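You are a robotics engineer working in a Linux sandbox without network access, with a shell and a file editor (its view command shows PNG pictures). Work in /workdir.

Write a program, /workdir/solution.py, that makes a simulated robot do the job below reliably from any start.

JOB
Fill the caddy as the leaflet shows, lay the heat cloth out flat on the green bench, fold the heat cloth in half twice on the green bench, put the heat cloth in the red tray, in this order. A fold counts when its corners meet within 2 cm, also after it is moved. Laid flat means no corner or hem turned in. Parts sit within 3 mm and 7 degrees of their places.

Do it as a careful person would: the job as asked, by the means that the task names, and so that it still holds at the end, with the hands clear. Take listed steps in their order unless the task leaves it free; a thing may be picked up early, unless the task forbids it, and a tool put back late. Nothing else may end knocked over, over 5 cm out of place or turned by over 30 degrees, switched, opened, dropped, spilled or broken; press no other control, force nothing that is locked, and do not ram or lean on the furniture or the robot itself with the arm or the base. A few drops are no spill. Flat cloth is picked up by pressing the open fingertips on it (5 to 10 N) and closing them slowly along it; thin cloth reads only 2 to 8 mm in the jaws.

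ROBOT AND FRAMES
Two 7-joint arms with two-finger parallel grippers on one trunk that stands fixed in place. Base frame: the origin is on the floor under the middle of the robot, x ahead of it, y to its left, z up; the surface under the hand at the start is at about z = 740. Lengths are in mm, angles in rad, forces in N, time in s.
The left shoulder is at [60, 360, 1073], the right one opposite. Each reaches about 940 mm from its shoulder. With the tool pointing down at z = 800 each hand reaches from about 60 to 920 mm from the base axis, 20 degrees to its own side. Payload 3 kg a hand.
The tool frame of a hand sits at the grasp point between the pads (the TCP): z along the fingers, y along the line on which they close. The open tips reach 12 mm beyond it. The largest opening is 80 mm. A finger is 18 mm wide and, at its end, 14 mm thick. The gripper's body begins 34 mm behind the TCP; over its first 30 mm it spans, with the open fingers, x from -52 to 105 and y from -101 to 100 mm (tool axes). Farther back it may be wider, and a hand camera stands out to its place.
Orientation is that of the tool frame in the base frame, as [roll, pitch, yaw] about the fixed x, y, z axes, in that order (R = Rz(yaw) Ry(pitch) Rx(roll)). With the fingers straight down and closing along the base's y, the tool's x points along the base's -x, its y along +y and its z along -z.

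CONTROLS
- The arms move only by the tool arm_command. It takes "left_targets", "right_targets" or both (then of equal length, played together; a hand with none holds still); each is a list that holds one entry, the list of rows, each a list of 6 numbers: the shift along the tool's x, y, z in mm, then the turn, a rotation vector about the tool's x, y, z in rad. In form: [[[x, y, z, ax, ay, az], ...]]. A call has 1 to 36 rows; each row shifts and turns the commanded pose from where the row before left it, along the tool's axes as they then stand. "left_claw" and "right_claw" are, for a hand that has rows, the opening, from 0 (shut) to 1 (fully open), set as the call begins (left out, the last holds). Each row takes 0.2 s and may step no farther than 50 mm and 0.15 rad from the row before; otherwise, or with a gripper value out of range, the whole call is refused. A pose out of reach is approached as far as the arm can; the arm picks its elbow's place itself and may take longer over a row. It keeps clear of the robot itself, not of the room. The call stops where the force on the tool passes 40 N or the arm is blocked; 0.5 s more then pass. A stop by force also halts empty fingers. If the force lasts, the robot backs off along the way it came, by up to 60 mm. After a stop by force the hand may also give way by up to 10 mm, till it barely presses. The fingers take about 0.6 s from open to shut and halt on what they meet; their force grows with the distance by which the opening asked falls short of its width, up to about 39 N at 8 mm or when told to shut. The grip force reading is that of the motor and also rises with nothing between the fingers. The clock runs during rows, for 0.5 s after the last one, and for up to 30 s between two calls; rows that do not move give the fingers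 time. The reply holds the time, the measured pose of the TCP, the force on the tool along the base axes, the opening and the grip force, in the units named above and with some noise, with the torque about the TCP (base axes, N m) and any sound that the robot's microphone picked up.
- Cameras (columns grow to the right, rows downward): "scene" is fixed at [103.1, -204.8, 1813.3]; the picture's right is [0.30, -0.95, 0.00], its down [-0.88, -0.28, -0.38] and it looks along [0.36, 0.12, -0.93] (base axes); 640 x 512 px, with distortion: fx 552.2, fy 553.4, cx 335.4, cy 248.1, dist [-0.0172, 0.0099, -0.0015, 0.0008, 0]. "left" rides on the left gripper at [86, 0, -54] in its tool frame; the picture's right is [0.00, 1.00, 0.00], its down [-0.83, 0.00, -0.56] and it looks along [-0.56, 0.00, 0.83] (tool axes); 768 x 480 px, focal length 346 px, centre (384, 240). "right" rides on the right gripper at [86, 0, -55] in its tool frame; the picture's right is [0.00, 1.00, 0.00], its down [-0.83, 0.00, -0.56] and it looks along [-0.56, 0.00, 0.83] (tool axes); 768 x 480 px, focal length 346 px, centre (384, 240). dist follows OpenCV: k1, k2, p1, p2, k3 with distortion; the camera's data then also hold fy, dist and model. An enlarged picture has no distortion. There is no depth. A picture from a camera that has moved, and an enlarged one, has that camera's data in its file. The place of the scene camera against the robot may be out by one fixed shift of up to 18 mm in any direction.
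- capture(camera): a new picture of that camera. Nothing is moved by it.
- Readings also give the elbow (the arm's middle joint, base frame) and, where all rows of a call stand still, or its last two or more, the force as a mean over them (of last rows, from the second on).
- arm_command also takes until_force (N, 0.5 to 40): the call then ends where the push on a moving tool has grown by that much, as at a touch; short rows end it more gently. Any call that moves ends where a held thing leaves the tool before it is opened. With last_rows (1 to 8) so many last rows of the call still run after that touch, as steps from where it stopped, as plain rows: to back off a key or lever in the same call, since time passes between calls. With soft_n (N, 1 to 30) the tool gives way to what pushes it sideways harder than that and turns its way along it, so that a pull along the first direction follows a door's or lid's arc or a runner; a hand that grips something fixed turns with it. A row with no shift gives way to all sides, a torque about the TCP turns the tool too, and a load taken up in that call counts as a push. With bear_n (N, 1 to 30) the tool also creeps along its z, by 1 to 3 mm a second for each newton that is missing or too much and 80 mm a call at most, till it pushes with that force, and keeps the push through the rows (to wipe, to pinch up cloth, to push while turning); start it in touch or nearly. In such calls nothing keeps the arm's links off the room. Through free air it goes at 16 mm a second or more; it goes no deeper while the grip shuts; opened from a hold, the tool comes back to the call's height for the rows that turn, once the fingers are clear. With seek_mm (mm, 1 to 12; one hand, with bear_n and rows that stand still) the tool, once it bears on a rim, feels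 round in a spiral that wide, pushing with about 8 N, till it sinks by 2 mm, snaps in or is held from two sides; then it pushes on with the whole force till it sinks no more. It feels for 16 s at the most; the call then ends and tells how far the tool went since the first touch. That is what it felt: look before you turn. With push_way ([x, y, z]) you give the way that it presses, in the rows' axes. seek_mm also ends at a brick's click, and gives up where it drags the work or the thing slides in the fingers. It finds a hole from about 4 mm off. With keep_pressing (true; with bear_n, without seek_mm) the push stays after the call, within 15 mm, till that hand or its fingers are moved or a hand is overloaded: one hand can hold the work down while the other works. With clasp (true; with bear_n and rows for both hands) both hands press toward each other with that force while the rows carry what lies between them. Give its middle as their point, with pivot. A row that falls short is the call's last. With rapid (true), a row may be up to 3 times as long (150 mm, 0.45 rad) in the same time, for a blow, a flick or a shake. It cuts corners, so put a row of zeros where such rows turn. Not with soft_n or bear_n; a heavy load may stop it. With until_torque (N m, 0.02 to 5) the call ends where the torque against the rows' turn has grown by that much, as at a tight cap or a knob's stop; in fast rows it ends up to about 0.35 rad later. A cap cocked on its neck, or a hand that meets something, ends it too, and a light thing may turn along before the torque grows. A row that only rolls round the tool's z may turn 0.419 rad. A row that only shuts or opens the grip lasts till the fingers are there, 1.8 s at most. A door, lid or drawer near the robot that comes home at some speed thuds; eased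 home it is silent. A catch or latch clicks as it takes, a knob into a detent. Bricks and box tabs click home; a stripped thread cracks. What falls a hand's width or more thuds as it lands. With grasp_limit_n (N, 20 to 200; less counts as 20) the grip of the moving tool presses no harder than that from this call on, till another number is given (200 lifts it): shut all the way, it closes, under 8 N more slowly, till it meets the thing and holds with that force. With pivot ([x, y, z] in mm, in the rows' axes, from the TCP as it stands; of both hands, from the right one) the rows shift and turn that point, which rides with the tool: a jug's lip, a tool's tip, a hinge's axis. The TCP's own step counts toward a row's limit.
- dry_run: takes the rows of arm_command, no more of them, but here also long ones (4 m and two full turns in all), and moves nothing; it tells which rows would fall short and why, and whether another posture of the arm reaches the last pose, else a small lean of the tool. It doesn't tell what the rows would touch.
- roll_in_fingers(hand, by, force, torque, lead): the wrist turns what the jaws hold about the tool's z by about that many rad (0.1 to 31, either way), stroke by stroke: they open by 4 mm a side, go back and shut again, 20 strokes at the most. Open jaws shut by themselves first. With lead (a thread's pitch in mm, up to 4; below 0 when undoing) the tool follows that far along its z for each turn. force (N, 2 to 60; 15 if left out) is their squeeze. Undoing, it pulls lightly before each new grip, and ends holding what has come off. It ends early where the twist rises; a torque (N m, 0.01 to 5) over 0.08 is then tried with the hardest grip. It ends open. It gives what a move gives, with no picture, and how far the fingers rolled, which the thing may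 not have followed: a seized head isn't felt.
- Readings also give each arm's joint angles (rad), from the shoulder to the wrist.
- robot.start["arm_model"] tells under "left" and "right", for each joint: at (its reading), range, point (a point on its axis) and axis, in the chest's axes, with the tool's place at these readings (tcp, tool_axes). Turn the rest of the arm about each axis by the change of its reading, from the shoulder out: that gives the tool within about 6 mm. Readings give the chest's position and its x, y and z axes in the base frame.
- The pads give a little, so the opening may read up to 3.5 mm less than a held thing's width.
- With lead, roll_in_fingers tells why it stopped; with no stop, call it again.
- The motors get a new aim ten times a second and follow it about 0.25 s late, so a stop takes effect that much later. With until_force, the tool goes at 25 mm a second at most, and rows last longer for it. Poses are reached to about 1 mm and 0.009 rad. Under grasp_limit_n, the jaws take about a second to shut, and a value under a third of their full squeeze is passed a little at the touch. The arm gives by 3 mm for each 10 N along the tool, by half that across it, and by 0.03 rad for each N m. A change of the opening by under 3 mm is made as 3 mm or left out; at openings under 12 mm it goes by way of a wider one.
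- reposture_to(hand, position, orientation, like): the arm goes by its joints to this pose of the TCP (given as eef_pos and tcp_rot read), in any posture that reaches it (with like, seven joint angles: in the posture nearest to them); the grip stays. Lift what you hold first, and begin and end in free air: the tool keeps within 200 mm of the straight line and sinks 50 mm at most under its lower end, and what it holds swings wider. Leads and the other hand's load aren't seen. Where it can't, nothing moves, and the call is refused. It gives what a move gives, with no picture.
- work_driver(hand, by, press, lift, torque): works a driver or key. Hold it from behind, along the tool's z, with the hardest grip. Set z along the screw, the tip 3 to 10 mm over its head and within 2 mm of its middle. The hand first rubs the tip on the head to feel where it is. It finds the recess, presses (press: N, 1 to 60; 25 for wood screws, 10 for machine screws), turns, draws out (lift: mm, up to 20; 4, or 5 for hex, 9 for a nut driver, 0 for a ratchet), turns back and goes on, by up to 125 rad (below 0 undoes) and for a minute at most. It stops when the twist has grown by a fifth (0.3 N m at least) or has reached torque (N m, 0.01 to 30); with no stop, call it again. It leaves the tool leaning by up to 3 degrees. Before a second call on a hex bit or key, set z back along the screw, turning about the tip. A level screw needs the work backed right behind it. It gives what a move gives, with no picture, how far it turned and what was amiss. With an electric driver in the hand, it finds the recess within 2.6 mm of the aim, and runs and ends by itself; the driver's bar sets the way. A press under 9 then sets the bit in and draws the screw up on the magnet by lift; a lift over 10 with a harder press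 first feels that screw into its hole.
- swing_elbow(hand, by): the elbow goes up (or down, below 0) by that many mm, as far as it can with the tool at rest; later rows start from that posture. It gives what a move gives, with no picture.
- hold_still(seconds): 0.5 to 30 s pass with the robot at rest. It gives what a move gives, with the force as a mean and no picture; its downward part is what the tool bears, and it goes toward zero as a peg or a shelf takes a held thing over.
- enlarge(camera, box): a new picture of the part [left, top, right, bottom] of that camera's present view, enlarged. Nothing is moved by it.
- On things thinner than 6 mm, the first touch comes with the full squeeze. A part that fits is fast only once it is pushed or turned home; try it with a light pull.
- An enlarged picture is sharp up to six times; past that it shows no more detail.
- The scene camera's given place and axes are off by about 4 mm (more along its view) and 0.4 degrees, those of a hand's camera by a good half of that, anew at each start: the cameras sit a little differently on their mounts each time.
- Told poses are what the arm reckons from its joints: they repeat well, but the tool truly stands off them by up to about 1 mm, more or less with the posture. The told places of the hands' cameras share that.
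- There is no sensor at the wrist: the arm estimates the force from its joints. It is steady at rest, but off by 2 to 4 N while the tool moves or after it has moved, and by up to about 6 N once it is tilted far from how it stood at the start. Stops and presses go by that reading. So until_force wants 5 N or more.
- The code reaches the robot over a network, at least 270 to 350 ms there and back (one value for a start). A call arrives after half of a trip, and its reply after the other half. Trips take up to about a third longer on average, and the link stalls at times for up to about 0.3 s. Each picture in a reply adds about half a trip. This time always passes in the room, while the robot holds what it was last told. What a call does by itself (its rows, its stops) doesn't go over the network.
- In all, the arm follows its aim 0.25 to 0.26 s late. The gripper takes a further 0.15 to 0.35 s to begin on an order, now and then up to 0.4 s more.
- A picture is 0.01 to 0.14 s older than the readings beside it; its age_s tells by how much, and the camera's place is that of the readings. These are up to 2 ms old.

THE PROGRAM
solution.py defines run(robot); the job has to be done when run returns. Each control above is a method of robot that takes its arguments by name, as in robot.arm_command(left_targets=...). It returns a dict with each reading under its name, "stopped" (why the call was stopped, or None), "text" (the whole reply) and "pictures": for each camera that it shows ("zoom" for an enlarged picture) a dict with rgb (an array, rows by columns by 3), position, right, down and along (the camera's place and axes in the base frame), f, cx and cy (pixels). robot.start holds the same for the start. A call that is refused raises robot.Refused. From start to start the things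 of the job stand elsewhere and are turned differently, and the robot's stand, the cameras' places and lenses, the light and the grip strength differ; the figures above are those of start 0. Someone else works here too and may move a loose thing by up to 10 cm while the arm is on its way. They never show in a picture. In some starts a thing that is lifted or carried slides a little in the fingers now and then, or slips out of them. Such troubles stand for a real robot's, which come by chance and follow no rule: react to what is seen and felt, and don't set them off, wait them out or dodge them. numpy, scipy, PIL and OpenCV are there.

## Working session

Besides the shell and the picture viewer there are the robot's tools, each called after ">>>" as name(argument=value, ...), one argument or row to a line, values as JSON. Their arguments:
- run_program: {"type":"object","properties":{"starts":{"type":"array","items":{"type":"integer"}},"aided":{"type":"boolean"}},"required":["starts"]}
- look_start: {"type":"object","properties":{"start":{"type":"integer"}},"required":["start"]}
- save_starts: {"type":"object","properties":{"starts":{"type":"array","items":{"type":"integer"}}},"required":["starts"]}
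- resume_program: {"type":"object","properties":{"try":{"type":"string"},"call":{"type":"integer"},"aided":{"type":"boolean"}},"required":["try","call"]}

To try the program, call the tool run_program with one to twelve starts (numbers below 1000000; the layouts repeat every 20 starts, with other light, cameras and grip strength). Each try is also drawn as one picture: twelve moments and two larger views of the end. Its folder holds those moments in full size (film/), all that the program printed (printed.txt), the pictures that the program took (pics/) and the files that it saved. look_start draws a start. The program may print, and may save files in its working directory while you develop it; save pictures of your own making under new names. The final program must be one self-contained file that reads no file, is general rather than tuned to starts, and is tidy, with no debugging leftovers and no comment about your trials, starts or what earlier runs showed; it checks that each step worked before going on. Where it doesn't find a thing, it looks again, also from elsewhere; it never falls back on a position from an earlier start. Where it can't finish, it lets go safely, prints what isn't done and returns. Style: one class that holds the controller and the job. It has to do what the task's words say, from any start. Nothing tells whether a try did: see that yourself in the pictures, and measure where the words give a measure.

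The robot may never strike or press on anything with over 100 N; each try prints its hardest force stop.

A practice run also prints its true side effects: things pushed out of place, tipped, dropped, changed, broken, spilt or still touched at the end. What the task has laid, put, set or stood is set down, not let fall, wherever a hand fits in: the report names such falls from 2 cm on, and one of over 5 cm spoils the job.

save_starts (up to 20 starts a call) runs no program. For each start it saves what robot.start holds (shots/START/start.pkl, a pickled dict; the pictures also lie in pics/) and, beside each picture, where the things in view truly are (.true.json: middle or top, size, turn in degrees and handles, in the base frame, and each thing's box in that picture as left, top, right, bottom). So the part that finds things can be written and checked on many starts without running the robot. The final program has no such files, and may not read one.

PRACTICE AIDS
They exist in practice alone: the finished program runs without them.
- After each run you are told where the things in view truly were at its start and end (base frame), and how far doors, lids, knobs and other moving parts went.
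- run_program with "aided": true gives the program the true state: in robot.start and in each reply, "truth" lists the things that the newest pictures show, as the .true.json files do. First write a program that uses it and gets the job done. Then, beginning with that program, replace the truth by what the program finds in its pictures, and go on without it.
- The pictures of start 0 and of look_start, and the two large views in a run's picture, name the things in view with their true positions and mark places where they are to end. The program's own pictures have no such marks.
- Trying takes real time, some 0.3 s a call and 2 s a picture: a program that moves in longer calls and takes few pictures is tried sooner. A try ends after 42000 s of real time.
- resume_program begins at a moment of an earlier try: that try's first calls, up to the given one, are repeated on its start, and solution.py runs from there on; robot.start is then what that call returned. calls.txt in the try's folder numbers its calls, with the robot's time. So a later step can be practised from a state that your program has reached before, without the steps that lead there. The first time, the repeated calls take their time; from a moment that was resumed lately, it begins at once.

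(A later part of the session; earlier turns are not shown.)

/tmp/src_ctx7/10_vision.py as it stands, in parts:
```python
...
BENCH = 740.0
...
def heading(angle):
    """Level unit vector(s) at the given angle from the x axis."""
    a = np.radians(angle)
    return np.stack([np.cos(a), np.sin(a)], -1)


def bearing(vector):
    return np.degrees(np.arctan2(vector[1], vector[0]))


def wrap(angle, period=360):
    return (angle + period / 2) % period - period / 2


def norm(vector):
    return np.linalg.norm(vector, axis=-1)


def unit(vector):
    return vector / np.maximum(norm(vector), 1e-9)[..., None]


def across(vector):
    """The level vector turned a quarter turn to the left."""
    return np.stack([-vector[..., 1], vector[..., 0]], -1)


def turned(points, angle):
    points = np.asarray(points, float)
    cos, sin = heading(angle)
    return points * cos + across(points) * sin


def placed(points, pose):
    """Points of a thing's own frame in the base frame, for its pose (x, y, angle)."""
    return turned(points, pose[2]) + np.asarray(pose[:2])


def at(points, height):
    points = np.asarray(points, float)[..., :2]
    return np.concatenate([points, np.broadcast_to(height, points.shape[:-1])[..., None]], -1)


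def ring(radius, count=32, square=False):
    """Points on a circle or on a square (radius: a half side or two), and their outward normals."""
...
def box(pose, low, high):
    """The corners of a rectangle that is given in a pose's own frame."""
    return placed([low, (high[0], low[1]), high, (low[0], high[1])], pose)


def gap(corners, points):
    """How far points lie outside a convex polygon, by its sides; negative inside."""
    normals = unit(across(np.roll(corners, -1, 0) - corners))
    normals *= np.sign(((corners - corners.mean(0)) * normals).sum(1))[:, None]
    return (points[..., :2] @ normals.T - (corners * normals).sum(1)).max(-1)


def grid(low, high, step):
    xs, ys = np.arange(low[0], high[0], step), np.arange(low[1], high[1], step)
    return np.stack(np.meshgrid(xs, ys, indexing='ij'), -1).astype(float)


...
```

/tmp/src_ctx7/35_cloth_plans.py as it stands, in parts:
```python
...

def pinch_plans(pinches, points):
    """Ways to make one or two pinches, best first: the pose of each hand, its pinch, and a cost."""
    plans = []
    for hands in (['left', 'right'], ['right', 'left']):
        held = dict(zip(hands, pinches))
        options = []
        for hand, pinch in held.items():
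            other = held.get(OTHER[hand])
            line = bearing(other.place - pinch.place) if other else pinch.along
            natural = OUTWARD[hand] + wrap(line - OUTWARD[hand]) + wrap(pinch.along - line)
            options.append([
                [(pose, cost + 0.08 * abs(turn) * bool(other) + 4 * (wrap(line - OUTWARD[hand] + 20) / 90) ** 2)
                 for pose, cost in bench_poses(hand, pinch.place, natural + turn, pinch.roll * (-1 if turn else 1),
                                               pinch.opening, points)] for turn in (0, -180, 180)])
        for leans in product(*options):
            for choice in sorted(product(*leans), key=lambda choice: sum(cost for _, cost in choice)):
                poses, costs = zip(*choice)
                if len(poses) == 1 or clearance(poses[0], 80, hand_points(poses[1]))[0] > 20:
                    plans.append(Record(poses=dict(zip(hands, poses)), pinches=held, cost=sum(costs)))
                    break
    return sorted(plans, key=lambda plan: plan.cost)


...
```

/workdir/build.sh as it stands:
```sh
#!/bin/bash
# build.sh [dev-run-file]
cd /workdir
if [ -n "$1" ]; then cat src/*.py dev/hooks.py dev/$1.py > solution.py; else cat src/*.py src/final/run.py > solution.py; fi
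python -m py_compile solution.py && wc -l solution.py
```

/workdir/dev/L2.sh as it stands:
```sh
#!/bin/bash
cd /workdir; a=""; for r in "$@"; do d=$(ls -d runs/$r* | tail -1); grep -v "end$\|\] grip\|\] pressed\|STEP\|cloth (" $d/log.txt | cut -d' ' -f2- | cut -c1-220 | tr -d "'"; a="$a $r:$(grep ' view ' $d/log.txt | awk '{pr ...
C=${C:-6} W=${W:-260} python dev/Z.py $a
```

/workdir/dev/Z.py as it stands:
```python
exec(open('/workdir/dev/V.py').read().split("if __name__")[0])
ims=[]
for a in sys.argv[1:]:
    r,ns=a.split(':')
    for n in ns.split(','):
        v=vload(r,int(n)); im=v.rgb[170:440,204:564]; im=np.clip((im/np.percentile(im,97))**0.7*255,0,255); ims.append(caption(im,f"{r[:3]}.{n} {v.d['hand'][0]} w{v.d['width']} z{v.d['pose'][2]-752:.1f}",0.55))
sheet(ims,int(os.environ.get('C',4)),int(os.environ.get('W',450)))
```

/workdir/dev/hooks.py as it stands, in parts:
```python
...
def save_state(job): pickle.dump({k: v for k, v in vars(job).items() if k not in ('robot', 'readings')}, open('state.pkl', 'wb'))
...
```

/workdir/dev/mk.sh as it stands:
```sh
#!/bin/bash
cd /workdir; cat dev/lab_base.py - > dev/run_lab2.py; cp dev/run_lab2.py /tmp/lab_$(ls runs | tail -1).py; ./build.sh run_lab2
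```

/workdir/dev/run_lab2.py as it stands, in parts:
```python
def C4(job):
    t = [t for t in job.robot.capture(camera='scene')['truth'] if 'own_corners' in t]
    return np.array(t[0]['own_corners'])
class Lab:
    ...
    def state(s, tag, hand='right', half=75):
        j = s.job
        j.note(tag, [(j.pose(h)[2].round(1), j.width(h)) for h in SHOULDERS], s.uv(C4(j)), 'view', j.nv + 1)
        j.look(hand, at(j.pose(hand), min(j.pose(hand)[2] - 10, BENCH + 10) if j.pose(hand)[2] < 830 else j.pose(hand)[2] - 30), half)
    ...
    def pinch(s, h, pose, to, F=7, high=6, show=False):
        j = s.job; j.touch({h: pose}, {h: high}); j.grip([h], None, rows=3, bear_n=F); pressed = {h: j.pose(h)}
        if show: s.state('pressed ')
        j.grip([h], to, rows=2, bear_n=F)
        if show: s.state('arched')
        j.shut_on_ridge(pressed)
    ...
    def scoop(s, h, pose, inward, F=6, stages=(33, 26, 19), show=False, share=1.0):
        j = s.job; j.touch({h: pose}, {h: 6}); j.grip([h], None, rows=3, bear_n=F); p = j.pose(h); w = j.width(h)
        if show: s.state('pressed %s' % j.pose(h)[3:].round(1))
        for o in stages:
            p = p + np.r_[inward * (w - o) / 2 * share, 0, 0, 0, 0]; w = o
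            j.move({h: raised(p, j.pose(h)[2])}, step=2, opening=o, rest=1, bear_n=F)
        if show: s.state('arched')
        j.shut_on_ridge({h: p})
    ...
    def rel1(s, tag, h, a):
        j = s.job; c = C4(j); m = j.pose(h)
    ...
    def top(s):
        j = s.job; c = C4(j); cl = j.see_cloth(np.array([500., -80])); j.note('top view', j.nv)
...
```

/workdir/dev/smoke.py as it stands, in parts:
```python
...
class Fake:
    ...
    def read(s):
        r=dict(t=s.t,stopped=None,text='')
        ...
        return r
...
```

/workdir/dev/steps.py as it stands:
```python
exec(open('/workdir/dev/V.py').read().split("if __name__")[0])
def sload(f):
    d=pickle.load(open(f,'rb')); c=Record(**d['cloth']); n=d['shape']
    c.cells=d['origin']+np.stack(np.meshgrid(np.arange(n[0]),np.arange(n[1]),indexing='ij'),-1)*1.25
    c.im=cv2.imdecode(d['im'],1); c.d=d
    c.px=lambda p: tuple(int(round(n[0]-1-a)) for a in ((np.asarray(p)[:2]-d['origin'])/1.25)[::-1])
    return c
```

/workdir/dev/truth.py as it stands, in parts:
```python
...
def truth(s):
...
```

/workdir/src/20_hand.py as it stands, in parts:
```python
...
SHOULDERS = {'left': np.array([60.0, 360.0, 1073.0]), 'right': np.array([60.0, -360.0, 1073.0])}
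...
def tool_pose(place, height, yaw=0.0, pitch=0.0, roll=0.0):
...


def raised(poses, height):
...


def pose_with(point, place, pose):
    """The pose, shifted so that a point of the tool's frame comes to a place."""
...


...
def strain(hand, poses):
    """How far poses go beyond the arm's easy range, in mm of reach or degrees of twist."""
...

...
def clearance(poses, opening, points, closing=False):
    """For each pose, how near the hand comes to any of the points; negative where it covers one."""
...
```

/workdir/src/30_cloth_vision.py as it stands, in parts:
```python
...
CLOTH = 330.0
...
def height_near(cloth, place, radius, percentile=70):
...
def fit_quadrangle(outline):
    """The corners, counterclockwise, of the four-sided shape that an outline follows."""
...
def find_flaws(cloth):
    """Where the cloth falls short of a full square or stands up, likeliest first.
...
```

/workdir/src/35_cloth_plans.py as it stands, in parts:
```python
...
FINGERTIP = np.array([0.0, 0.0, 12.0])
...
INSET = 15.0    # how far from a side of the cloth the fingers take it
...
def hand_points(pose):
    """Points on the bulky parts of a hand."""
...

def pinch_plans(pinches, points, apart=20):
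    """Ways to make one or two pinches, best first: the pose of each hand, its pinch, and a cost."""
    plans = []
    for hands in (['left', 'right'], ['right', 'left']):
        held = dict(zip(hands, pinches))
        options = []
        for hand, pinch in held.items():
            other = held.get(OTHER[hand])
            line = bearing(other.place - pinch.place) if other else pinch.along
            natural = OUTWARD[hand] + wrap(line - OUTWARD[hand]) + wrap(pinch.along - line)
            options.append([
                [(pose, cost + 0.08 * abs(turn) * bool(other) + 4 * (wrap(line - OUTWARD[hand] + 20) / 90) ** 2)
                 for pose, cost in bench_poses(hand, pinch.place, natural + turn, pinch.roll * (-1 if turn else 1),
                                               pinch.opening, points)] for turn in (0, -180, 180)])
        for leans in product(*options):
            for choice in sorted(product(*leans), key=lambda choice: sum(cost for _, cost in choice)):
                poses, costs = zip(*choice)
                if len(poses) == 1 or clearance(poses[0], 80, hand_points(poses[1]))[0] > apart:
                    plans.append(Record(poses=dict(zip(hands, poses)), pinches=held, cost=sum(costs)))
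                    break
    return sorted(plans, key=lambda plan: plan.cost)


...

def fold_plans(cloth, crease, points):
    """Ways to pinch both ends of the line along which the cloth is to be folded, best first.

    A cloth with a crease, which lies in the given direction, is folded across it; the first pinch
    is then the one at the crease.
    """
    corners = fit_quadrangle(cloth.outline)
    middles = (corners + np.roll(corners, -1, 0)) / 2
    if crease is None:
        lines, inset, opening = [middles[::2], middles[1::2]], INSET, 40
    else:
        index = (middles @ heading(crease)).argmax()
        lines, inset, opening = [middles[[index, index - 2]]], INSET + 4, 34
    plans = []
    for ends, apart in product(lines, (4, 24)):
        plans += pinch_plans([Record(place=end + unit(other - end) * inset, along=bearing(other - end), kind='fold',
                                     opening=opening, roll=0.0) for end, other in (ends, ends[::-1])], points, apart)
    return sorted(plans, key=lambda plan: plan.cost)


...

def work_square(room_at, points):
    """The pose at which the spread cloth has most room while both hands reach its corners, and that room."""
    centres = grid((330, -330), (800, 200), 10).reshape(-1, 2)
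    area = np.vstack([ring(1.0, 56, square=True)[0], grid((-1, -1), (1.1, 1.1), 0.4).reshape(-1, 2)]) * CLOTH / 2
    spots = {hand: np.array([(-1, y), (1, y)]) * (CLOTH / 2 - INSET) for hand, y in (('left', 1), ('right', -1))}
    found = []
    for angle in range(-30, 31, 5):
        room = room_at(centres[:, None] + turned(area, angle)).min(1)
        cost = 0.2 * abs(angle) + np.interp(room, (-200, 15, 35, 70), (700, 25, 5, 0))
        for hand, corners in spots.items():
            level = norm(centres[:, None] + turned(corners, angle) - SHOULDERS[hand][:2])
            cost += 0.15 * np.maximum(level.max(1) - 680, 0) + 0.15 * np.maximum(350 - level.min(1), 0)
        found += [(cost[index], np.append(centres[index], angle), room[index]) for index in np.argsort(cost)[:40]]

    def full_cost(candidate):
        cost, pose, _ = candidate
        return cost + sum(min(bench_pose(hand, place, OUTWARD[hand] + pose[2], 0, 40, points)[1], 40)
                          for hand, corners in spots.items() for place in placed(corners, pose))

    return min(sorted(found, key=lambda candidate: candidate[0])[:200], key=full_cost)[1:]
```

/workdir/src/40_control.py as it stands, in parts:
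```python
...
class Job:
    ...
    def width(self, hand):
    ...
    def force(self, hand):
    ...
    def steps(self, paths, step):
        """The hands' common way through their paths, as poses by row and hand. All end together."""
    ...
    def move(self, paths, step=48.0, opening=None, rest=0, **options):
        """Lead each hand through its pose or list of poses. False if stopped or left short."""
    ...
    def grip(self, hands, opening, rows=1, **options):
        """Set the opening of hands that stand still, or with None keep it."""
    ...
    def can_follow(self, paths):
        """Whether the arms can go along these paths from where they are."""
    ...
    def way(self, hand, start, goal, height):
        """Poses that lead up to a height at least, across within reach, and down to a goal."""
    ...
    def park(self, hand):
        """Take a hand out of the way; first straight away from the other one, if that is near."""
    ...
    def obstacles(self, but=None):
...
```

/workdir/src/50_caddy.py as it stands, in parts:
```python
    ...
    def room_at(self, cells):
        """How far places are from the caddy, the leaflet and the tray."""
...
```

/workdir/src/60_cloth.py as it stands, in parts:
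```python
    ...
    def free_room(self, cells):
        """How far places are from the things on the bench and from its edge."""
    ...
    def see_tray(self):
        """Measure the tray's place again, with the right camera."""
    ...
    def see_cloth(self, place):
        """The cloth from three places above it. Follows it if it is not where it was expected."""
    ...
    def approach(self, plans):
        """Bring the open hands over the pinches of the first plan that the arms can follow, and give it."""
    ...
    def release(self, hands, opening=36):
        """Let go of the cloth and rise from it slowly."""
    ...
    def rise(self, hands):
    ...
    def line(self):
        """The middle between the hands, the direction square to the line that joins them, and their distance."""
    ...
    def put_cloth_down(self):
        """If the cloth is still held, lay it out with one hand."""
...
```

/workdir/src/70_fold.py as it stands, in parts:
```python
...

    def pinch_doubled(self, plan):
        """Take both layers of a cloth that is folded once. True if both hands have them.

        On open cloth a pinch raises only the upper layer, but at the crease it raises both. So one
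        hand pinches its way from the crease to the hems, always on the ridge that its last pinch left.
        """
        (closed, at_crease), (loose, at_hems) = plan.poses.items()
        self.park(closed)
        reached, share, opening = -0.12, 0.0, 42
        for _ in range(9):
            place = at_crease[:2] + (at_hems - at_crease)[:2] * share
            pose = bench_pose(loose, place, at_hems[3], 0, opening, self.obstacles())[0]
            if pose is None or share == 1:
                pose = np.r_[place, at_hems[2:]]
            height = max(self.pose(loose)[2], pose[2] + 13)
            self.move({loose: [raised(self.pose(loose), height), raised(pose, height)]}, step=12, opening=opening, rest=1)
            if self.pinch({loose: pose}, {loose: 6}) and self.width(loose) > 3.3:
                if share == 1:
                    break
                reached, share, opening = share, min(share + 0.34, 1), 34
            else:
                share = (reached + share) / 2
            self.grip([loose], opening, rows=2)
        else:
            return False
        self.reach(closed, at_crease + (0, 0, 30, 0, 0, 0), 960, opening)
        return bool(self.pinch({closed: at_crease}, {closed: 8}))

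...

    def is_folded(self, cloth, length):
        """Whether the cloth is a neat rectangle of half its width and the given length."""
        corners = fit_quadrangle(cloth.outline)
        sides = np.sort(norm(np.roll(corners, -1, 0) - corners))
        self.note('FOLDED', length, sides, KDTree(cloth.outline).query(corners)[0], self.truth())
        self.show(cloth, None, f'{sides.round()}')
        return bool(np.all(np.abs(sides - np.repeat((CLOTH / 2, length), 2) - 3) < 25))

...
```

View /workdir/v/m.png

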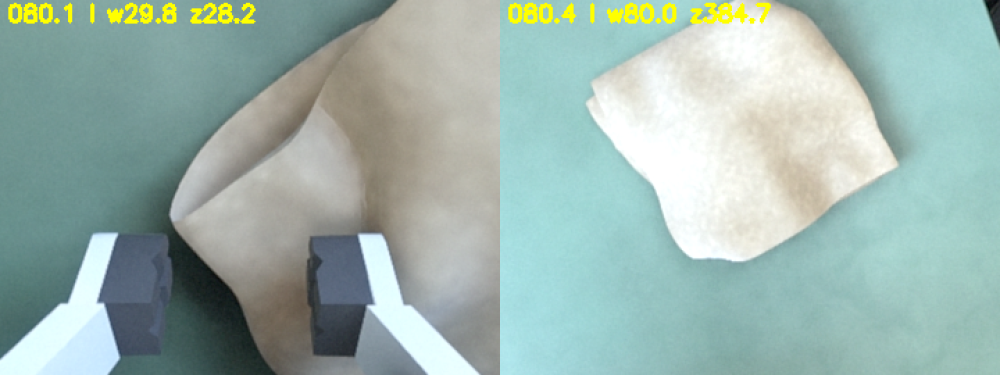

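```bash
cd /workdir
dev/mk.sh <<E
def exp(job, L):
    R, S = 'right', 'left'
    pose = L.P(S, 148, u=-1, pitch=-22)
    job.move({S: job.way(S, job.pose(S), pose + (0, 0, 30, 0, 0, 0), 960)}, opening=42, rest=1)
    L.pinch(S, pose, 17)
    mid = pose + np.r_[-L.v * 30, 120, 0, 10, 0]
    job.move({S: [mid, pose + np.r_[-L.v * 140, 265, 0, 45, 0]]}, step=15, rest=3)
    def lay(h, centre, A, yaw, pitch=23, floor=0, run=290):
        end = np.array(centre) + heading(A) * 105
        P = lambda ahead, rise: pose_with(FINGERTIP, at(end + heading(A) * ahead, BENCH + floor + rise + 3), tool_pose(end, 0, yaw, pitch))
        job.move({h: [P(-run, 260), P(-run, 232)]}, step=22, rest=4); L.rel1('hang', h, A)
        job.move({h: [P(-112, 150), P(-52, 82)]}, step=35)
        job.move({h: [P(-10, 27), P(0, 9)]}, step=18); L.rel1('laid', h, A)
        job.grip([h], 24, rows=2)
        job.move({h: P(2, 26)}, step=5); L.rel1('let go', h, A); L.state('', h, 110)
        job.rise([h])
        return P
    P = lay(S, (430., -40), 150, -120); L.top()
    job.park(S)
    c = C4(job)
    cl = job.see_cloth(np.array([430., -40])); q = fit_quadrangle(cl.outline); i = (q @ heading(150)).argmax(); d = unit(q[i] - q[i - 2])
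    job.note('tip', q[i], d, height_near(cl, q[i] - d * 15, 15), P(0, 9)); job.park(S)
    inward = -d; yaw = bearing(inward) + 90
    pose = pose_with(FINGERTIP, at(q[i] + inward * 22, BENCH + 3), tool_pose(q[i], 0, yaw, 0, -5))
    job.move({R: job.way(R, job.pose(R), pose + (0, 0, 30, 0, 0, 0), 960)}, opening=50, rest=1)
    L.scoop(R, pose, inward, stages=(40, 30, 20), show=True, share=0.5); L.state('scooped')
    p = job.pose(R)
    job.move({R: [p + np.r_[inward * 20, 100, 0, 0, 0], p + np.r_[inward * 120, 260, 0, 0, 0]]}, step=15, rest=3); L.rel1('up', R, 150)
    A = job.tray[2] + 135; job.note('tray', job.tray)
    lay(R, job.tray[:2], A, yaw + wrap(A - 150), 0, 4)
    job.note(job.truth()); job.see_cloth(job.tray[:2]); job.note('top view', job.nv)
E
```

```text
2085 solution.py
```

>>> resume_program(
  try="062_start116",
  call=239,
  aided=true,
)

```text
start 116: the program ran to its end; ended at 661 s after 77 calls; force stops 1, the hardest at 45 N; side effects: kit tray was pushed out of place; picture: runs/081_start116/film.png
truly, at the start (base frame, mm): wooden caddy middle [519.0, 327.0, 757.0], turned -82.0 degrees; green stringer tube middle [617.0, 415.0, 797.0], turned -101.0 degrees; red stringer tube middle [622.0, 293.0, 797.0], turned -71.0 degrees; blue stringer tube middle [617.0, 201.0, 797.0], turned -62.0 degrees; black stringer tube middle [615.0, 124.0, 797.0], turned -69.0 degrees; short candle middle [412.0, 466.0, 779.0], turned -113.0 degrees; short candle middle [356.0, 261.0, 779.0], turned -127.0 degrees; candle block middle [559.0, 172.0, 765.0], turned -37.0 degrees; glue bottle middle [445.0, 543.0, 784.0], turned 109.0 degrees; heat cloth middle [537.0, -24.0, 759.0], its own corners [[526.0, 71.0, 747.0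], [455.0, -52.0, 741.0], [499.0, -168.0, 741.0], [672.0, 14.0, 741.0]], 30% lying open; green bench top [670.0, -7.0, 740.0], turned 90.0 degrees; kit tray top [540.0, -385.0, 744.0], turned -90.0 degrees; leaflet middle [829.0, 302.0, 873.0], turned -99.0 degrees; red tray middle [540.0, -385.0, 755.0], turned -90.0 degrees
truly, at the end (base frame, mm): wooden caddy middle [519.0, 328.0, 757.0], turned -83.0 degrees; green stringer tube middle [556.0, 269.0, 805.0], turned -104.0 degrees; red stringer tube middle [539.0, 394.0, 805.0], turned -71.0 degrees; blue stringer tube middle [550.0, 311.0, 805.0], turned -63.0 degrees; black stringer tube middle [545.0, 352.0, 805.0], turned -62.0 degrees; short candle middle [490.0, 343.0, 787.0], turned -150.0 degrees; short candle middle [484.0, 384.0, 787.0], turned -128.0 degrees; candle block middle [493.0, 306.0, 773.0], turned -82.0 degrees; glue bottle middle [500.0, 264.0, 792.0], turned 107.0 degrees; heat cloth middle [510.0, -455.0, 753.0], its own corners [[551.0, -551.0, 745.0], [570.0, -538.0, 750.0], [582.0, -538.0, 749.0], [573.0, -541.0, 745.0]], 25% lying open; green bench top [670.0, -7.0, 740.0], turned 90.0 degrees; kit tray top [541.0, -470.0, 744.0], turned -90.0 degrees; red tray middle [541.0, -470.0, 755.0], turned -90.0 degrees
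```

```bash
cd /workdir && C=4 W=400 dev/L2.sh 081
```

```text
start [[-173, -4, 1], [-169, 0, 0], [162, -4, 2], [169, 0, 3]]
pinch [(left, (756.6), 3.8, 21.8)]
hang 3.8 986.0 [[10, 5, 13], [6, 1, 14], [-11, -5, 14], [-18, 9, 20]] 29
laid 4.0 763.0 [[-195, 9, 0], [-199, 3, 0], [-203, -6, 6], [-200, 10, 5]] 18
let go 23.9 780.0 [[-199, 10, 0], [-202, 3, 0], [-206, -5, 6], [-203, 11, 5]] 18
 [((780.3), 23.9), ((1079.2), 80.0)] [[-41, -5, 0], [-40, 2, 0], [-37, -5, 5], [-39, 12, 6]] view 1
top view 4
sides [169.65 184.11 168.87 161.18] ([[0, 0, 0], [3, -3, 5], [14, 10, 6], [6, 4, 0]], [18])
tip [316.37  30.67] [-0.84  0.54] 17.0 [ 336.72    8.44  763.05 -120.     23.      0.  ]
move ([stopped in row 4 (right hand): the force on the tool passed its limit at 45 N (the readings are from after the stop); the commanded pose is now the measured one], [(right, ([331.,  22., 754.,  59.,   0.,  -5.]
arched [((1079.0), 80.0), ((754.5), 26.5)] [[-60, -8, 0], [-58, -2, 0], [-56, -9, 5], [-56, 8, 6]] view 9
pinch [(right, (755.0), 4.8, 22.8)]
scooped [((1079.0), 80.0), ((755.0), 4.8)] [[-54, -10, 0], [-52, -2, 0], [-52, -10, 5], [-52, 7, 7]] view 10
up 4.4 1014.0 [[18, 19, 63], [0, 10, 63], [-15, 12, 65], [-9, 17, 76]] 34
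tray [ 539. -471.    0.]
hang 4.4 991.0 [[28, 23, 41], [6, 11, 41], [-7, 14, 41], [-1, 17, 53]] 36
laid 4.6 768.0 [[-166, 47, 4], [-174, 24, 4], [-179, 15, 8], [-169, 25, 9]] 34
let go 23.5 785.0 [[-172, 48, 4], [-180, 25, 4], [-184, 17, 8], [-176, 25, 9]] 34
 [((1079.0), 80.0), ((784.8), 23.5)] [[316, -286, 4], [324, -263, 4], [320, -263, 9], [328, -255, 8]] view 11
([[0, 0, 4], [19, 13, 9], [31, 13, 8], [22, 10, 4]], [34])
top view 14
```

View /workdir/v/m.png

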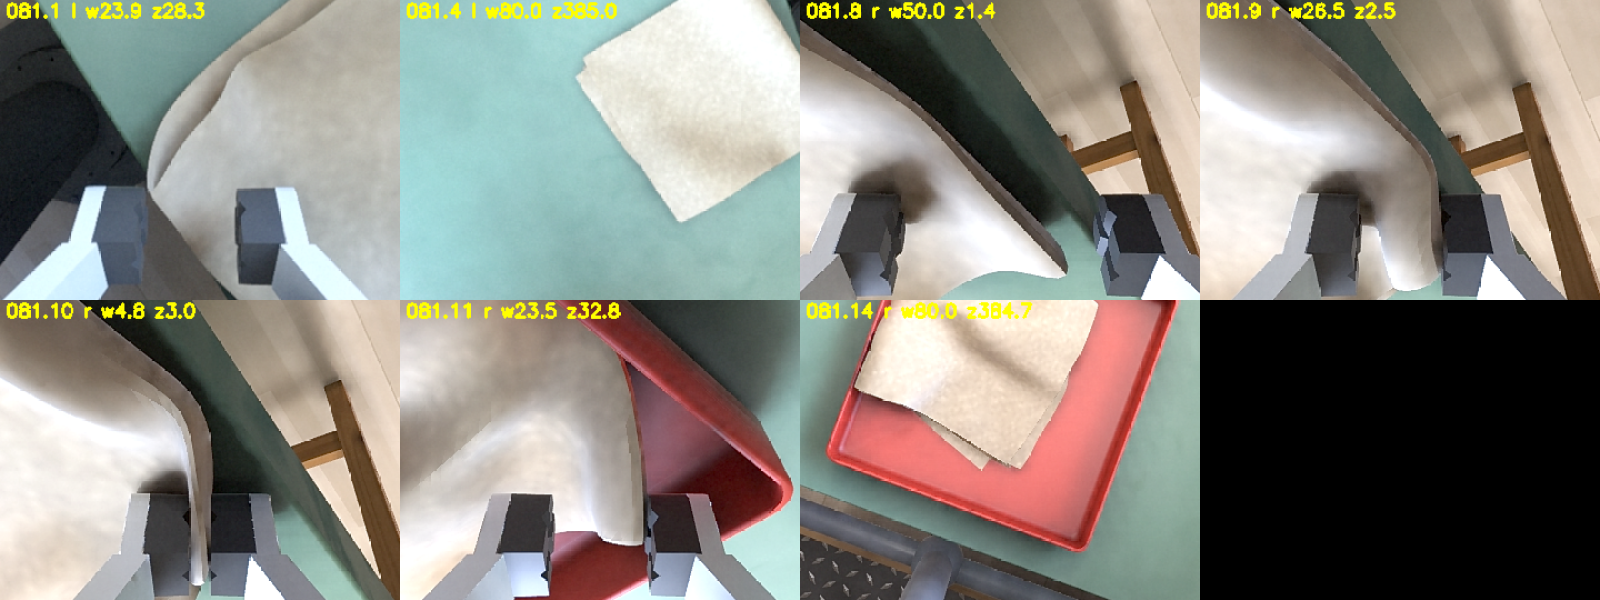

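```bash
cd /workdir
cat > /tmp/c.py <<E
import sys,glob; exec(open('/workdir/dev/steps.py').read())
for f in sorted(glob.glob('/workdir/runs/0[34]*/steps/*.pkl')):
    c=sload(f)
    if not c.d.get('truth') or c.share<0.97: continue
    t=np.array(c.d['truth']['own_corners'])[:,:2]; q=fit_quadrangle(c.outline)
    i=norm(q-t[0]).argmin(); q=np.roll(q,-i,0)
    if f.split('/')[3][:3] in ('043','036','038','041','042'): print(f.split('/')[3],f[-6:-4],round(c.share,2),len(find_flaws(c)),'vision',round(norm(q[0]-q[2])-norm(q[1]-q[3]),1),'truth',round(norm(t[0]-t[2])-norm(t[1]-t[3]),1))
E
python /tmp/c.py
```

```text
036_start111 06 1.0 1 vision 16.6 truth 33.7
038_start0 01 1.01 1 vision 11.9 truth 75.1
041_start0 02 1.04 1 vision 8.1 truth 27.3
042_start0 01 1.01 1 vision 12.2 truth 75.1
042_start0 03 0.97 3 vision 22.7 truth 78.7
042_start0 04 0.99 2 vision -13.4 truth 62.5
042_start0 06 1.0 1 vision 2.6 truth 66.4
042_start0 08 1.02 2 vision -9.7 truth 11.7
043_start113 02 0.98 2 vision 3.2 truth 8.3
043_start113 03 0.98 2 vision 3.1 truth 8.3
043_start113 04 1.0 0 vision 11.2 truth 15.9
043_start113 05 1.0 0 vision 11.2 truth 15.9
043_start114 03 0.97 5 vision 2.9 truth 56.9
043_start114 04 0.98 4 vision 4.5 truth 57.6
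043_start114 05 0.98 4 vision 6.0 truth 58.3
043_start114 06 1.01 1 vision 10.9 truth 59.1
043_start114 07 1.02 1 vision 2.8 truth 33.3
043_start114 08 1.03 0 vision 2.1 truth 12.0
043_start114 09 1.03 0 vision 2.1 truth 12.0
043_start115 02 0.99 2 vision 16.9 truth 23.4
043_start115 03 1.0 1 vision 14.6 truth 21.5
043_start115 05 1.02 2 vision 11.6 truth 70.1
043_start115 06 1.03 1 vision 5.5 truth 55.9
043_start115 07 1.04 0 vision 4.8 truth 6.8
043_start115 08 1.04 0 vision 4.8 truth 6.8
043_start116 02 1.01 0 vision 13.1 truth 15.0
043_start116 03 1.01 0 vision 13.1 truth 15.0
043_start122 03 0.97 4 vision 10.6 truth 13.5
043_start122 04 0.97 4 vision 8.8 truth 12.8
043_start122 05 0.98 2 vision 6.6 truth 10.6
043_start122 06 1.01 0 vision 15.1 truth 12.0
043_start122 07 1.01 0 vision 15.1 truth 12.0
043_start123 04 1.0 1 vision -4.5 truth 57.4
043_start125 03 1.0 2 vision 9.6 truth 13.5
043_start125 04 1.0 2 vision 9.6 truth 13.5
043_start125 05 1.01 0 vision 4.6 truth 5.4
043_start125 06 1.01 0 vision 4.6 truth 5.4
```

```bash
cd /workdir && cat dev/ed.py && cp -r src /tmp/src_ctx9 && python - <<'E'
exec(open('/workdir/dev/ed.py').read())
p='/workdir/src/35_cloth_plans.py'; s=open(p).read()
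a=s.index('def fold_plans'); b=s.index('def work_square')
s=s[:a]+'''def halving_plans(corners, points):
    """Ways to pinch both ends of a middle line of the flat cloth, best first."""
    middles = (corners + np.roll(corners, -1, 0)) / 2
    plans = []
    for ends in (middles[::2], middles[1::2]):
        plans += pinch_plans([Record(place=end + unit(other - end) * INSET, along=bearing(other - end), kind='fold',
                                     opening=40, roll=0.0) for end, other in (ends, ends[::-1])], points)
    return sorted(plans, key=lambda plan: plan.cost)


def halving_paths(poses, place):
    """Each hand's way to lift the cloth, lay it at a pose, and press the new crease forward and flat.

    The way down is shallow at first, so that the hems trail, and then drags the layers no more.
    """
    stations = [(-240, 196), (-240, 171), (-82, 110), (-38, 60), (-7, 20), (0, 7),
                (2, 26), (4, 18), (11, 13), (16, 8), (19, 2)]
    left, right = poses['left'], poses['right']
    middle, turn = (left + right)[:2] / 2, wrap(place[2] + 90 - bearing(left - right), 180)
    return {hand: np.array([pose + (0, 0, 196, 0, 0, 0)] + [
        np.r_[placed((65 + ahead, 0), place) + turned(pose[:2] - middle, turn), pose[2:] + (rise, turn, 0, 0)]
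        for ahead, rise in stations]) for hand, pose in poses.items()}


def side_toward(corners, direction):
    """The middle of the side of a quadrangle that faces a direction, and the way in from there."""
    middles = (corners + np.roll(corners, -1, 0)) / 2
    index = (middles @ heading(direction)).argmax()
    return middles[index], across(unit(corners[index - 3] - corners[index]))


def quartering_plans(middle, inward, lead, places, points):
    """Ways to take a halved cloth by the middle of its crease and lay it at one of the places, best first.

    The hand leans by 45 degrees as it rises, so that the cloth hangs flat from that point, folded again,
    with all its corners lowest. It is laid along its diagonal; the half that leads comes to lie below.
    """
    stations = [(-290, 260), (-290, 232), (-112, 150), (-52, 82), (-10, 27), (0, 9), (2, 26)]
    spot, plans = middle + inward * 19, []
    for hand, side, turns in product(SHOULDERS, (1, -1), (-360, 0, 360)):
        pinch = pose_with(FINGERTIP, at(spot, BENCH + 3.4), tool_pose(spot, 0, bearing(inward * side) + turns, -22 * side))
        lift = pinch + [np.r_[inward * 30, 120, 0, 10 * side, 0], np.r_[inward * 140, 265, 0, 45 * side, 0]]
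        if strain(hand, np.vstack([pinch, raised(pinch, 900), lift])).max() > 0 or clearance(pinch, 42, points)[0] < 8:
            continue
        for rank, place in enumerate(places):
            lean = np.r_[0, 0, 0, pinch[3] + wrap(place[2] - lead), 23 * side, 0]
            lay = np.array([pose_with(FINGERTIP, at(placed((88 + ahead, 0), place), BENCH + 3 + rise), lean)
                            for ahead, rise in stations])
            slack = -strain(hand, np.vstack([pinch, lift, lay])).max()
            if slack > 0 and clearance(lay, 30, points).min() > 10:
                plans.append(Record(poses={hand: pinch}, path=np.vstack([lift, lay]), place=place,
                                    pinches={hand: Record(place=spot, along=bearing(inward), opening=42)},
                                    cost=rank - min(slack, 30)))
                break
    return sorted(plans, key=lambda plan: plan.cost)


def resting_places(room_at, area, angles):
    """Poses at which the points of an area have room, best first; the earlier of the angles are liked better."""
    centres = grid((310, -330), (800, 200), 20).reshape(-1, 2)
    found = []
    for rank, angle in enumerate(angles):
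        room = room_at(centres[:, None] + turned(area, angle)).min(1)
        costs = 0.1 * norm(centres - (500, -70)) + 2 * rank + np.interp(room, (-200, 15, 35, 70), (700, 40, 8, 0))
        found += [(cost, np.append(centre, angle)) for cost, centre in zip(costs, centres)]
    return [pose for _, pose in sorted(found, key=lambda each: each[0])[:250]]


'''+s[b:]
s=s.replace('def pinch_plans(pinches, points, apart=20):','def pinch_plans(pinches, points):').replace('hand_points(poses[1]))[0] > apart:','hand_points(poses[1]))[0] > 20:')
open(p,'w').write(s)
p='/workdir/src/70_fold.py'; s=open(p).read()
a=s.index('    def pinch_doubled'); b=s.index('    def is_folded')
s=s[:a]+'''    def lay_folded(self, paths):
        """Lift the cloth, let it come to rest, and lay it down. False if it was lost or the way was barred."""
        for first, last, step, rest in ((None, -6, 15, 0), (-6, -4, 25, 4), (-4, -2, 35, 0), (-2, None, 18, 0)):
            arrived = self.move({hand: path[first:last] for hand, path in paths.items()}, step=step, rest=rest)
            self.note('folding', [self.width(h) for h in paths], self.truth())
            if last and not (arrived and all(map(self.has_cloth, paths))):
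                self.put_cloth_down()
                return False
        return True

    def halve(self, cloth):
        """Make the first fold: lift the cloth by its middle line and lay the hanging halves down together.

        Gives the pose at which it was laid, which points at the crease, and the direction along the
        crease in which the upper layer has its sharper corner. None if it failed.
        """
        hands, corners = list(SHOULDERS), fit_quadrangle(cloth.outline)
        plan = self.approach(halving_plans(corners, self.obstacles()))
        self.show(cloth, plan, 'HALVE')
        if plan is None:
            return None
        area = np.vstack([ring(1.0, 40, square=True)[0], (0, 0)]) * (CLOTH / 4 + 45, CLOTH / 2) - (45, 0)
        angles = self.line()[1] + np.add.outer((0, -20, 20, -45, 45, -70, 70, 90), (0, 180)).ravel()
        for place in resting_places(self.free_room, area, angles):
            paths = halving_paths(plan.poses, place)
            if all(strain(hand, path).max() < 0 and clearance(path[2:], 40, self.obstacles()).min() > 8
                   for hand, path in paths.items()) and self.can_follow(paths):
                break
        else:
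            return None
        diagonal = turned(max(corners[:2] - corners[2:], key=norm), wrap(place[2] - self.line()[1], 180) - place[2])
        self.note('halve to', place, diagonal)
        if len(self.pinch(plan.poses, dict.fromkeys(hands, 4))) < 2:
            self.release(hands)
            return None
        if not self.lay_folded({hand: path[:7] for hand, path in paths.items()}):
            return None
        self.grip(hands, 30, rows=2)
        self.move({hand: path[7] for hand, path in paths.items()}, step=5)
        self.grip(hands, 0, rows=2)
        self.move({hand: path[8:] for hand, path in paths.items()}, step=3, rest=2)
        self.note('ironed', [(self.pose(h)[2].round(1), self.force(h)) for h in hands], self.truth())
        self.rise(hands)
        return place, place[2] - 90 * np.sign(diagonal.prod())

    def quarter(self, cloth, crease, lead, room_at):
        """Make the second fold, with one hand at the first crease, where a pinch takes both layers.

        Gives the pose at which it was laid, which points at the closed corner; None if it failed.
        """
        middle, inward = side_toward(fit_quadrangle(cloth.outline), crease)
        lead = bearing(across(inward) * np.sign(across(inward) @ heading(lead)))
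        area = np.vstack([turned(ring(CLOTH / 4, 24, square=True)[0], 45), (0, 0), (-160, 0), (-190, 0)])
        places = resting_places(room_at, area, lead + np.array([0, -20, 20, -40, 40, -65, 65, -90, 90, -120, 120, 180]))
        plan = self.approach(quartering_plans(middle, inward, lead, places, self.obstacles()))
        self.show(cloth, plan, 'QUARTER')
        if plan is None:
            return None
        hand, = plan.poses
        self.note('quarter to', plan.place, 'lead', lead)
        if not self.pinch(plan.poses, {hand: 10}) or not 3.1 < self.width(hand) < 6.5:
            self.release([hand])
            return None
        if not self.lay_folded({hand: plan.path[:-1]}):
            return None
        self.grip([hand], 24, rows=2)
        self.move({hand: plan.path[-1]}, step=5)
        self.rise([hand])
        return plan.place

'''+s[b:]
open(p,'w').write(s)
E
dev/mk.sh <<E
def exp(job, L):
    job.see_tray() if job.cameras['right'].cast is None else None
    home = job.tray + (0, 85, 0)
    cloth = job.see_cloth(L.mid + L.v * 82)
    m, i = side_toward(fit_quadrangle(cloth.outline), bearing(L.v)); job.note('aim', (m - L.mid) @ L.u, (m - L.mid) @ L.v)
    room = lambda cells: np.minimum(job.free_room(cells), gap(box(home, (-115, -115), (115, 115)), cells))
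    place = job.quarter(cloth, bearing(L.v), bearing(-L.u), room)
    job.note('done', job.truth()); save_state(job)
    cloth = job.see_cloth(place[:2]); job.is_folded(cloth, 165); job.note('top view', job.nv)
    c = C4(job); job.note(np.c_[turned(c[:, :2] - place[:2], -place[2]), c[:, 2] - 741].round(), turned(fit_quadrangle(cloth.outline) - place[:2], -place[2]).round())
E
```

```text
def edit(p, *pairs):
    p='/workdir/'+(p if '/' in p else 'src/'+p); s=open(p).read()
    for a,b in pairs:
        assert s.count(a)==1,(p,a,s.count(a)); s=s.replace(a,b)
    open(p,'w').write(s)
def between(p, a, b, new):
    p='/workdir/'+(p if '/' in p else 'src/'+p); s=open(p).read(); i=s.index(a); j=s.index(b,i+1) if b else len(s)
    open(p,'w').write(s[:i]+new+s[j:])
2086 solution.py
```

>>> resume_program(
  try="062_start116",
  call=239,
  aided=true,
)

```text
start 116: the program ran to its end; ended at 594 s after 41 calls; force stops 0; side effects: kit tray was pushed out of place; picture: runs/082_start116/film.png
truly, at the start (base frame, mm): wooden caddy middle [519.0, 327.0, 757.0], turned -82.0 degrees; green stringer tube middle [617.0, 415.0, 797.0], turned -101.0 degrees; red stringer tube middle [622.0, 293.0, 797.0], turned -71.0 degrees; blue stringer tube middle [617.0, 201.0, 797.0], turned -62.0 degrees; black stringer tube middle [615.0, 124.0, 797.0], turned -69.0 degrees; short candle middle [412.0, 466.0, 779.0], turned -113.0 degrees; short candle middle [356.0, 261.0, 779.0], turned -127.0 degrees; candle block middle [559.0, 172.0, 765.0], turned -37.0 degrees; glue bottle middle [445.0, 543.0, 784.0], turned 109.0 degrees; heat cloth middle [537.0, -24.0, 759.0], its own corners [[526.0, 71.0, 747.0], [455.0, -52.0, 741.0], [499.0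, -168.0, 741.0], [672.0, 14.0, 741.0]], 30% lying open; green bench top [670.0, -7.0, 740.0], turned 90.0 degrees; kit tray top [540.0, -385.0, 744.0], turned -90.0 degrees; leaflet middle [829.0, 302.0, 873.0], turned -99.0 degrees; red tray middle [540.0, -385.0, 755.0], turned -90.0 degrees
truly, at the end (base frame, mm): wooden caddy middle [519.0, 328.0, 757.0], turned -83.0 degrees; green stringer tube middle [556.0, 269.0, 805.0], turned -104.0 degrees; red stringer tube middle [539.0, 394.0, 805.0], turned -71.0 degrees; blue stringer tube middle [550.0, 311.0, 805.0], turned -63.0 degrees; black stringer tube middle [545.0, 352.0, 805.0], turned -62.0 degrees; short candle middle [490.0, 343.0, 787.0], turned -150.0 degrees; short candle middle [484.0, 384.0, 787.0], turned -128.0 degrees; candle block middle [493.0, 306.0, 773.0], turned -82.0 degrees; glue bottle middle [500.0, 264.0, 792.0], turned 107.0 degrees; heat cloth middle [492.0, -47.0, 743.0], its own corners [[560.0, -131.0, 741.0], [558.0, -134.0, 745.0], [570.0, -130.0, 747.0], [570.0, -128.0, 741.0]], 27% lying open; green bench top [670.0, -7.0, 740.0], turned 90.0 degrees; kit tray top [541.0, -470.0, 744.0], turned -90.0 degrees; red tray middle [541.0, -470.0, 755.0], turned -90.0 degrees
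```

```bash
cd /workdir && C=2 W=500 dev/L2.sh 082; tail -3 runs/082_start116/calls.txt | cut -c1-200
```

```text
start [[-173, -4, 1], [-169, 0, 0], [162, -4, 2], [169, 0, 3]]
aim 0.08 159.29
quarter to [490.   -50.   133.86] lead 133.86
pinch [(right, (757.6), 4.6, 13.8)]
folding [4.6] ([[0, 0, 53], [15, -18, 59], [18, -7, 54], [7, 3, 55]], [24])
folding [4.6] ([[0, 0, 19], [12, -18, 26], [17, -8, 20], [7, 6, 21]], [25])
folding [4.6] ([[0, 0, 0], [6, -5, 4], [16, 1, 6], [11, 4, 0]], [17])
folding [4.8] ([[0, 0, 0], [-2, -4, 4], [9, 1, 6], [10, 3, 0]], [14])
done ([[0, 0, 0], [-2, -3, 4], [10, 1, 6], [10, 3, 0]], [14])
FOLDED 165 [168.28 170.34 175.19 176.73] [4.17 7.91 6.71 3.74] ([[0, 0, 0], [-2, -3, 4], [10, 1, 6], [10, 3, 0]], [14])
top view 6
[[-107.    6.    0.]
[-108.    9.    4.]
[-113.   -2.    6.]
[-112.   -4.    0.]] [[  11.  119.]
[-122.    3.]
[  -2. -126.]
[ 121.   -9.]]
278 591.3 s enlarge
279 593.3 s capture
280 593.9 s capture
```

View /workdir/v/m.png

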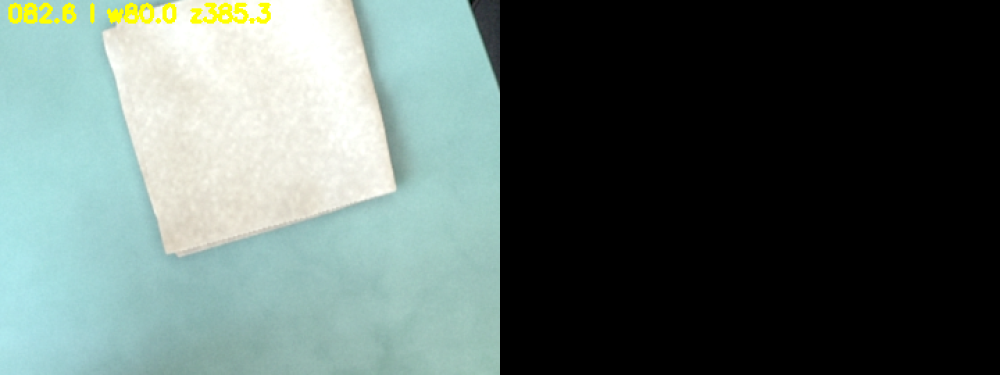

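```bash
cd /workdir
cat > /tmp/stow.txt <<'E'
def exp(job, L):
    R = 'right'; job.see_tray()
    cloth = job.see_cloth(np.array([490., -50])); job.park('left')
    middle, inward = side_toward(fit_quadrangle(cloth.outline), FACE)
    pinch = Record(place=middle + inward * 17, along=bearing(inward) - 90, opening=44, roll=2.5, kind='scoop')
    plan = job.approach([plan for plan in pinch_plans([pinch], job.obstacles()) if R in plan.poses]); pose = plan.poses[R]; job.note(pose, job.truth())
    L.scoop(R, pose, inward, F=5, stages=(35, 26, 17), show=True, share=0.6); L.state('scooped')
    p = job.pose(R); A0 = bearing(-inward)
    job.move({R: [p + np.r_[inward * 10, 70, 0, 0, 0], p + np.r_[inward * 80, 195, 0, 0, 0]]}, step=15, rest=3); L.rel1('up', R, A0)
    def lay(centre, A, yaw, floor=0):
        end = np.array(centre) + heading(A) * 68
        P = lambda ahead, rise: tool_pose(end + heading(A) * ahead, BENCH + floor + rise + 12, yaw)
        job.move({R: [P(-220, 200), P(-220, 171)]}, step=22, rest=4); L.rel1('hang', R, A)
        job.move({R: [P(-82, 110), P(-38, 60)]}, step=35)
        job.move({R: [P(-7, 22), P(0, 10)]}, step=18); L.rel1('laid', R, A)
        return P
    for A in (A0, A0 + 180):
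        P = lay((490, -80), A, p[3]); job.move({R: [P(-20, 90), P(-100, 200)]}, step=20)
    P = lay(job.tray[:2], job.tray[2] + TA, p[3] + wrap(job.tray[2] + TA - A0, 180), 4)
    job.grip([R], 22, rows=2); job.move({R: P(2, 30)}, step=5); L.rel1('let go', R, job.tray[2] + TA); L.state('', R, 110)
    job.rise([R]); job.see_cloth(job.tray[:2]); job.note('top view', job.nv)
E
(echo "FACE=179; TA=180"; cat /tmp/stow.txt) | dev/mk.sh
```

```text
2098 solution.py
```

>>> resume_program(
  try="082_start116",
  call=280,
  aided=true,
)

```text
start 116: the program ran to its end; ended at 718 s after 66 calls; force stops 0; side effects: kit tray was pushed out of place; picture: runs/083_start116/film.png
truly, at the start (base frame, mm): wooden caddy middle [519.0, 327.0, 757.0], turned -82.0 degrees; green stringer tube middle [617.0, 415.0, 797.0], turned -101.0 degrees; red stringer tube middle [622.0, 293.0, 797.0], turned -71.0 degrees; blue stringer tube middle [617.0, 201.0, 797.0], turned -62.0 degrees; black stringer tube middle [615.0, 124.0, 797.0], turned -69.0 degrees; short candle middle [412.0, 466.0, 779.0], turned -113.0 degrees; short candle middle [356.0, 261.0, 779.0], turned -127.0 degrees; candle block middle [559.0, 172.0, 765.0], turned -37.0 degrees; glue bottle middle [445.0, 543.0, 784.0], turned 109.0 degrees; heat cloth middle [537.0, -24.0, 759.0], its own corners [[526.0, 71.0, 747.0], [455.0, -52.0, 741.0], [499.0, -168.0, 741.0], [672.0, 14.0, 741.0]], 30% lying open; green bench top [670.0, -7.0, 740.0], turned 90.0 degrees; kit tray top [540.0, -385.0, 744.0], turned -90.0 degrees; leaflet middle [829.0, 302.0, 873.0], turned -99.0 degrees; red tray middle [540.0, -385.0, 755.0], turned -90.0 degrees
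truly, at the end (base frame, mm): wooden caddy middle [519.0, 328.0, 757.0], turned -83.0 degrees; green stringer tube middle [556.0, 269.0, 805.0], turned -104.0 degrees; red stringer tube middle [539.0, 394.0, 805.0], turned -71.0 degrees; blue stringer tube middle [550.0, 311.0, 805.0], turned -63.0 degrees; black stringer tube middle [545.0, 352.0, 805.0], turned -62.0 degrees; short candle middle [490.0, 343.0, 787.0], turned -150.0 degrees; short candle middle [484.0, 384.0, 787.0], turned -128.0 degrees; candle block middle [493.0, 306.0, 773.0], turned -82.0 degrees; glue bottle middle [500.0, 264.0, 792.0], turned 107.0 degrees; heat cloth middle [579.0, -439.0, 759.0], its own corners [[629.0, -532.0, 745.0], [614.0, -529.0, 747.0], [657.0, -420.0, 745.0], [687.0, -340.0, 766.0]], 34% lying open; green bench top [670.0, -7.0, 740.0], turned 90.0 degrees; kit tray top [541.0, -470.0, 744.0], turned -90.0 degrees; red tray middle [541.0, -470.0, 755.0], turned -90.0 degrees
```

```bash
cd /workdir && C=5 W=320 dev/L2.sh 083
```

```text
start [[6, -9, 0], [-1, 0, 0], [9, -9, 4], [1, 0, 6]]
[420.81 -41.89 753.47  84.58   0.    -2.5 ] ([[0, 0, 0], [-2, -3, 4], [10, 1, 6], [10, 3, 0]], [14])
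arched [((1079.9), 80.0), ((755.0), 15.8)] [[7, -11, 0], [-1, -4, 0], [10, -14, 5], [1, -4, 6]] view 7
pinch [(right, (756.9), 10.9, 21.7)]
scooped [((1079.9), 80.0), ((756.9), 10.9)] [[7, -11, 0], [-1, -4, 0], [9, -16, 5], [1, -4, 7]] view 8
up 10.7 951.0 [[28, 42, 36], [-24, 36, 0], [-18, 49, 8], [-23, 50, 58]] 64
hang 10.7 923.0 [[-5, 45, 6], [30, 7, 0], [50, 30, 2], [-35, 35, 29]] 90
laid 10.7 762.0 [[-151, 77, 0], [-193, -9, 0], [-182, 19, 1], [-143, 52, 2]] 96
hang 10.7 922.0 [[-18, -51, 6], [111, 68, 0], [116, -18, 0], [5, -49, 26]] 176
laid 10.7 762.0 [[-154, -80, 0], [-86, 51, 0], [-102, -33, 0], [-133, -54, 4]] 148
hang 10.7 927.0 [[0, 52, 11], [-36, -87, 0], [33, -74, 2], [-5, 45, 31]] 145
laid 10.7 767.0 [[-158, 60, 4], [-214, -131, 25], [-186, -51, 5], [-143, 57, 6]] 203
let go 21.8 786.0 [[-160, 61, 4], [-218, -130, 25], [-188, -50, 4], [-145, 58, 6]] 203
 [((1079.9), 80.0), ((786.0), 21.8)] [[352, 204, 4], [152, 187, 25], [355, 189, 6], [238, 189, 4]] view 9
top view 12
```

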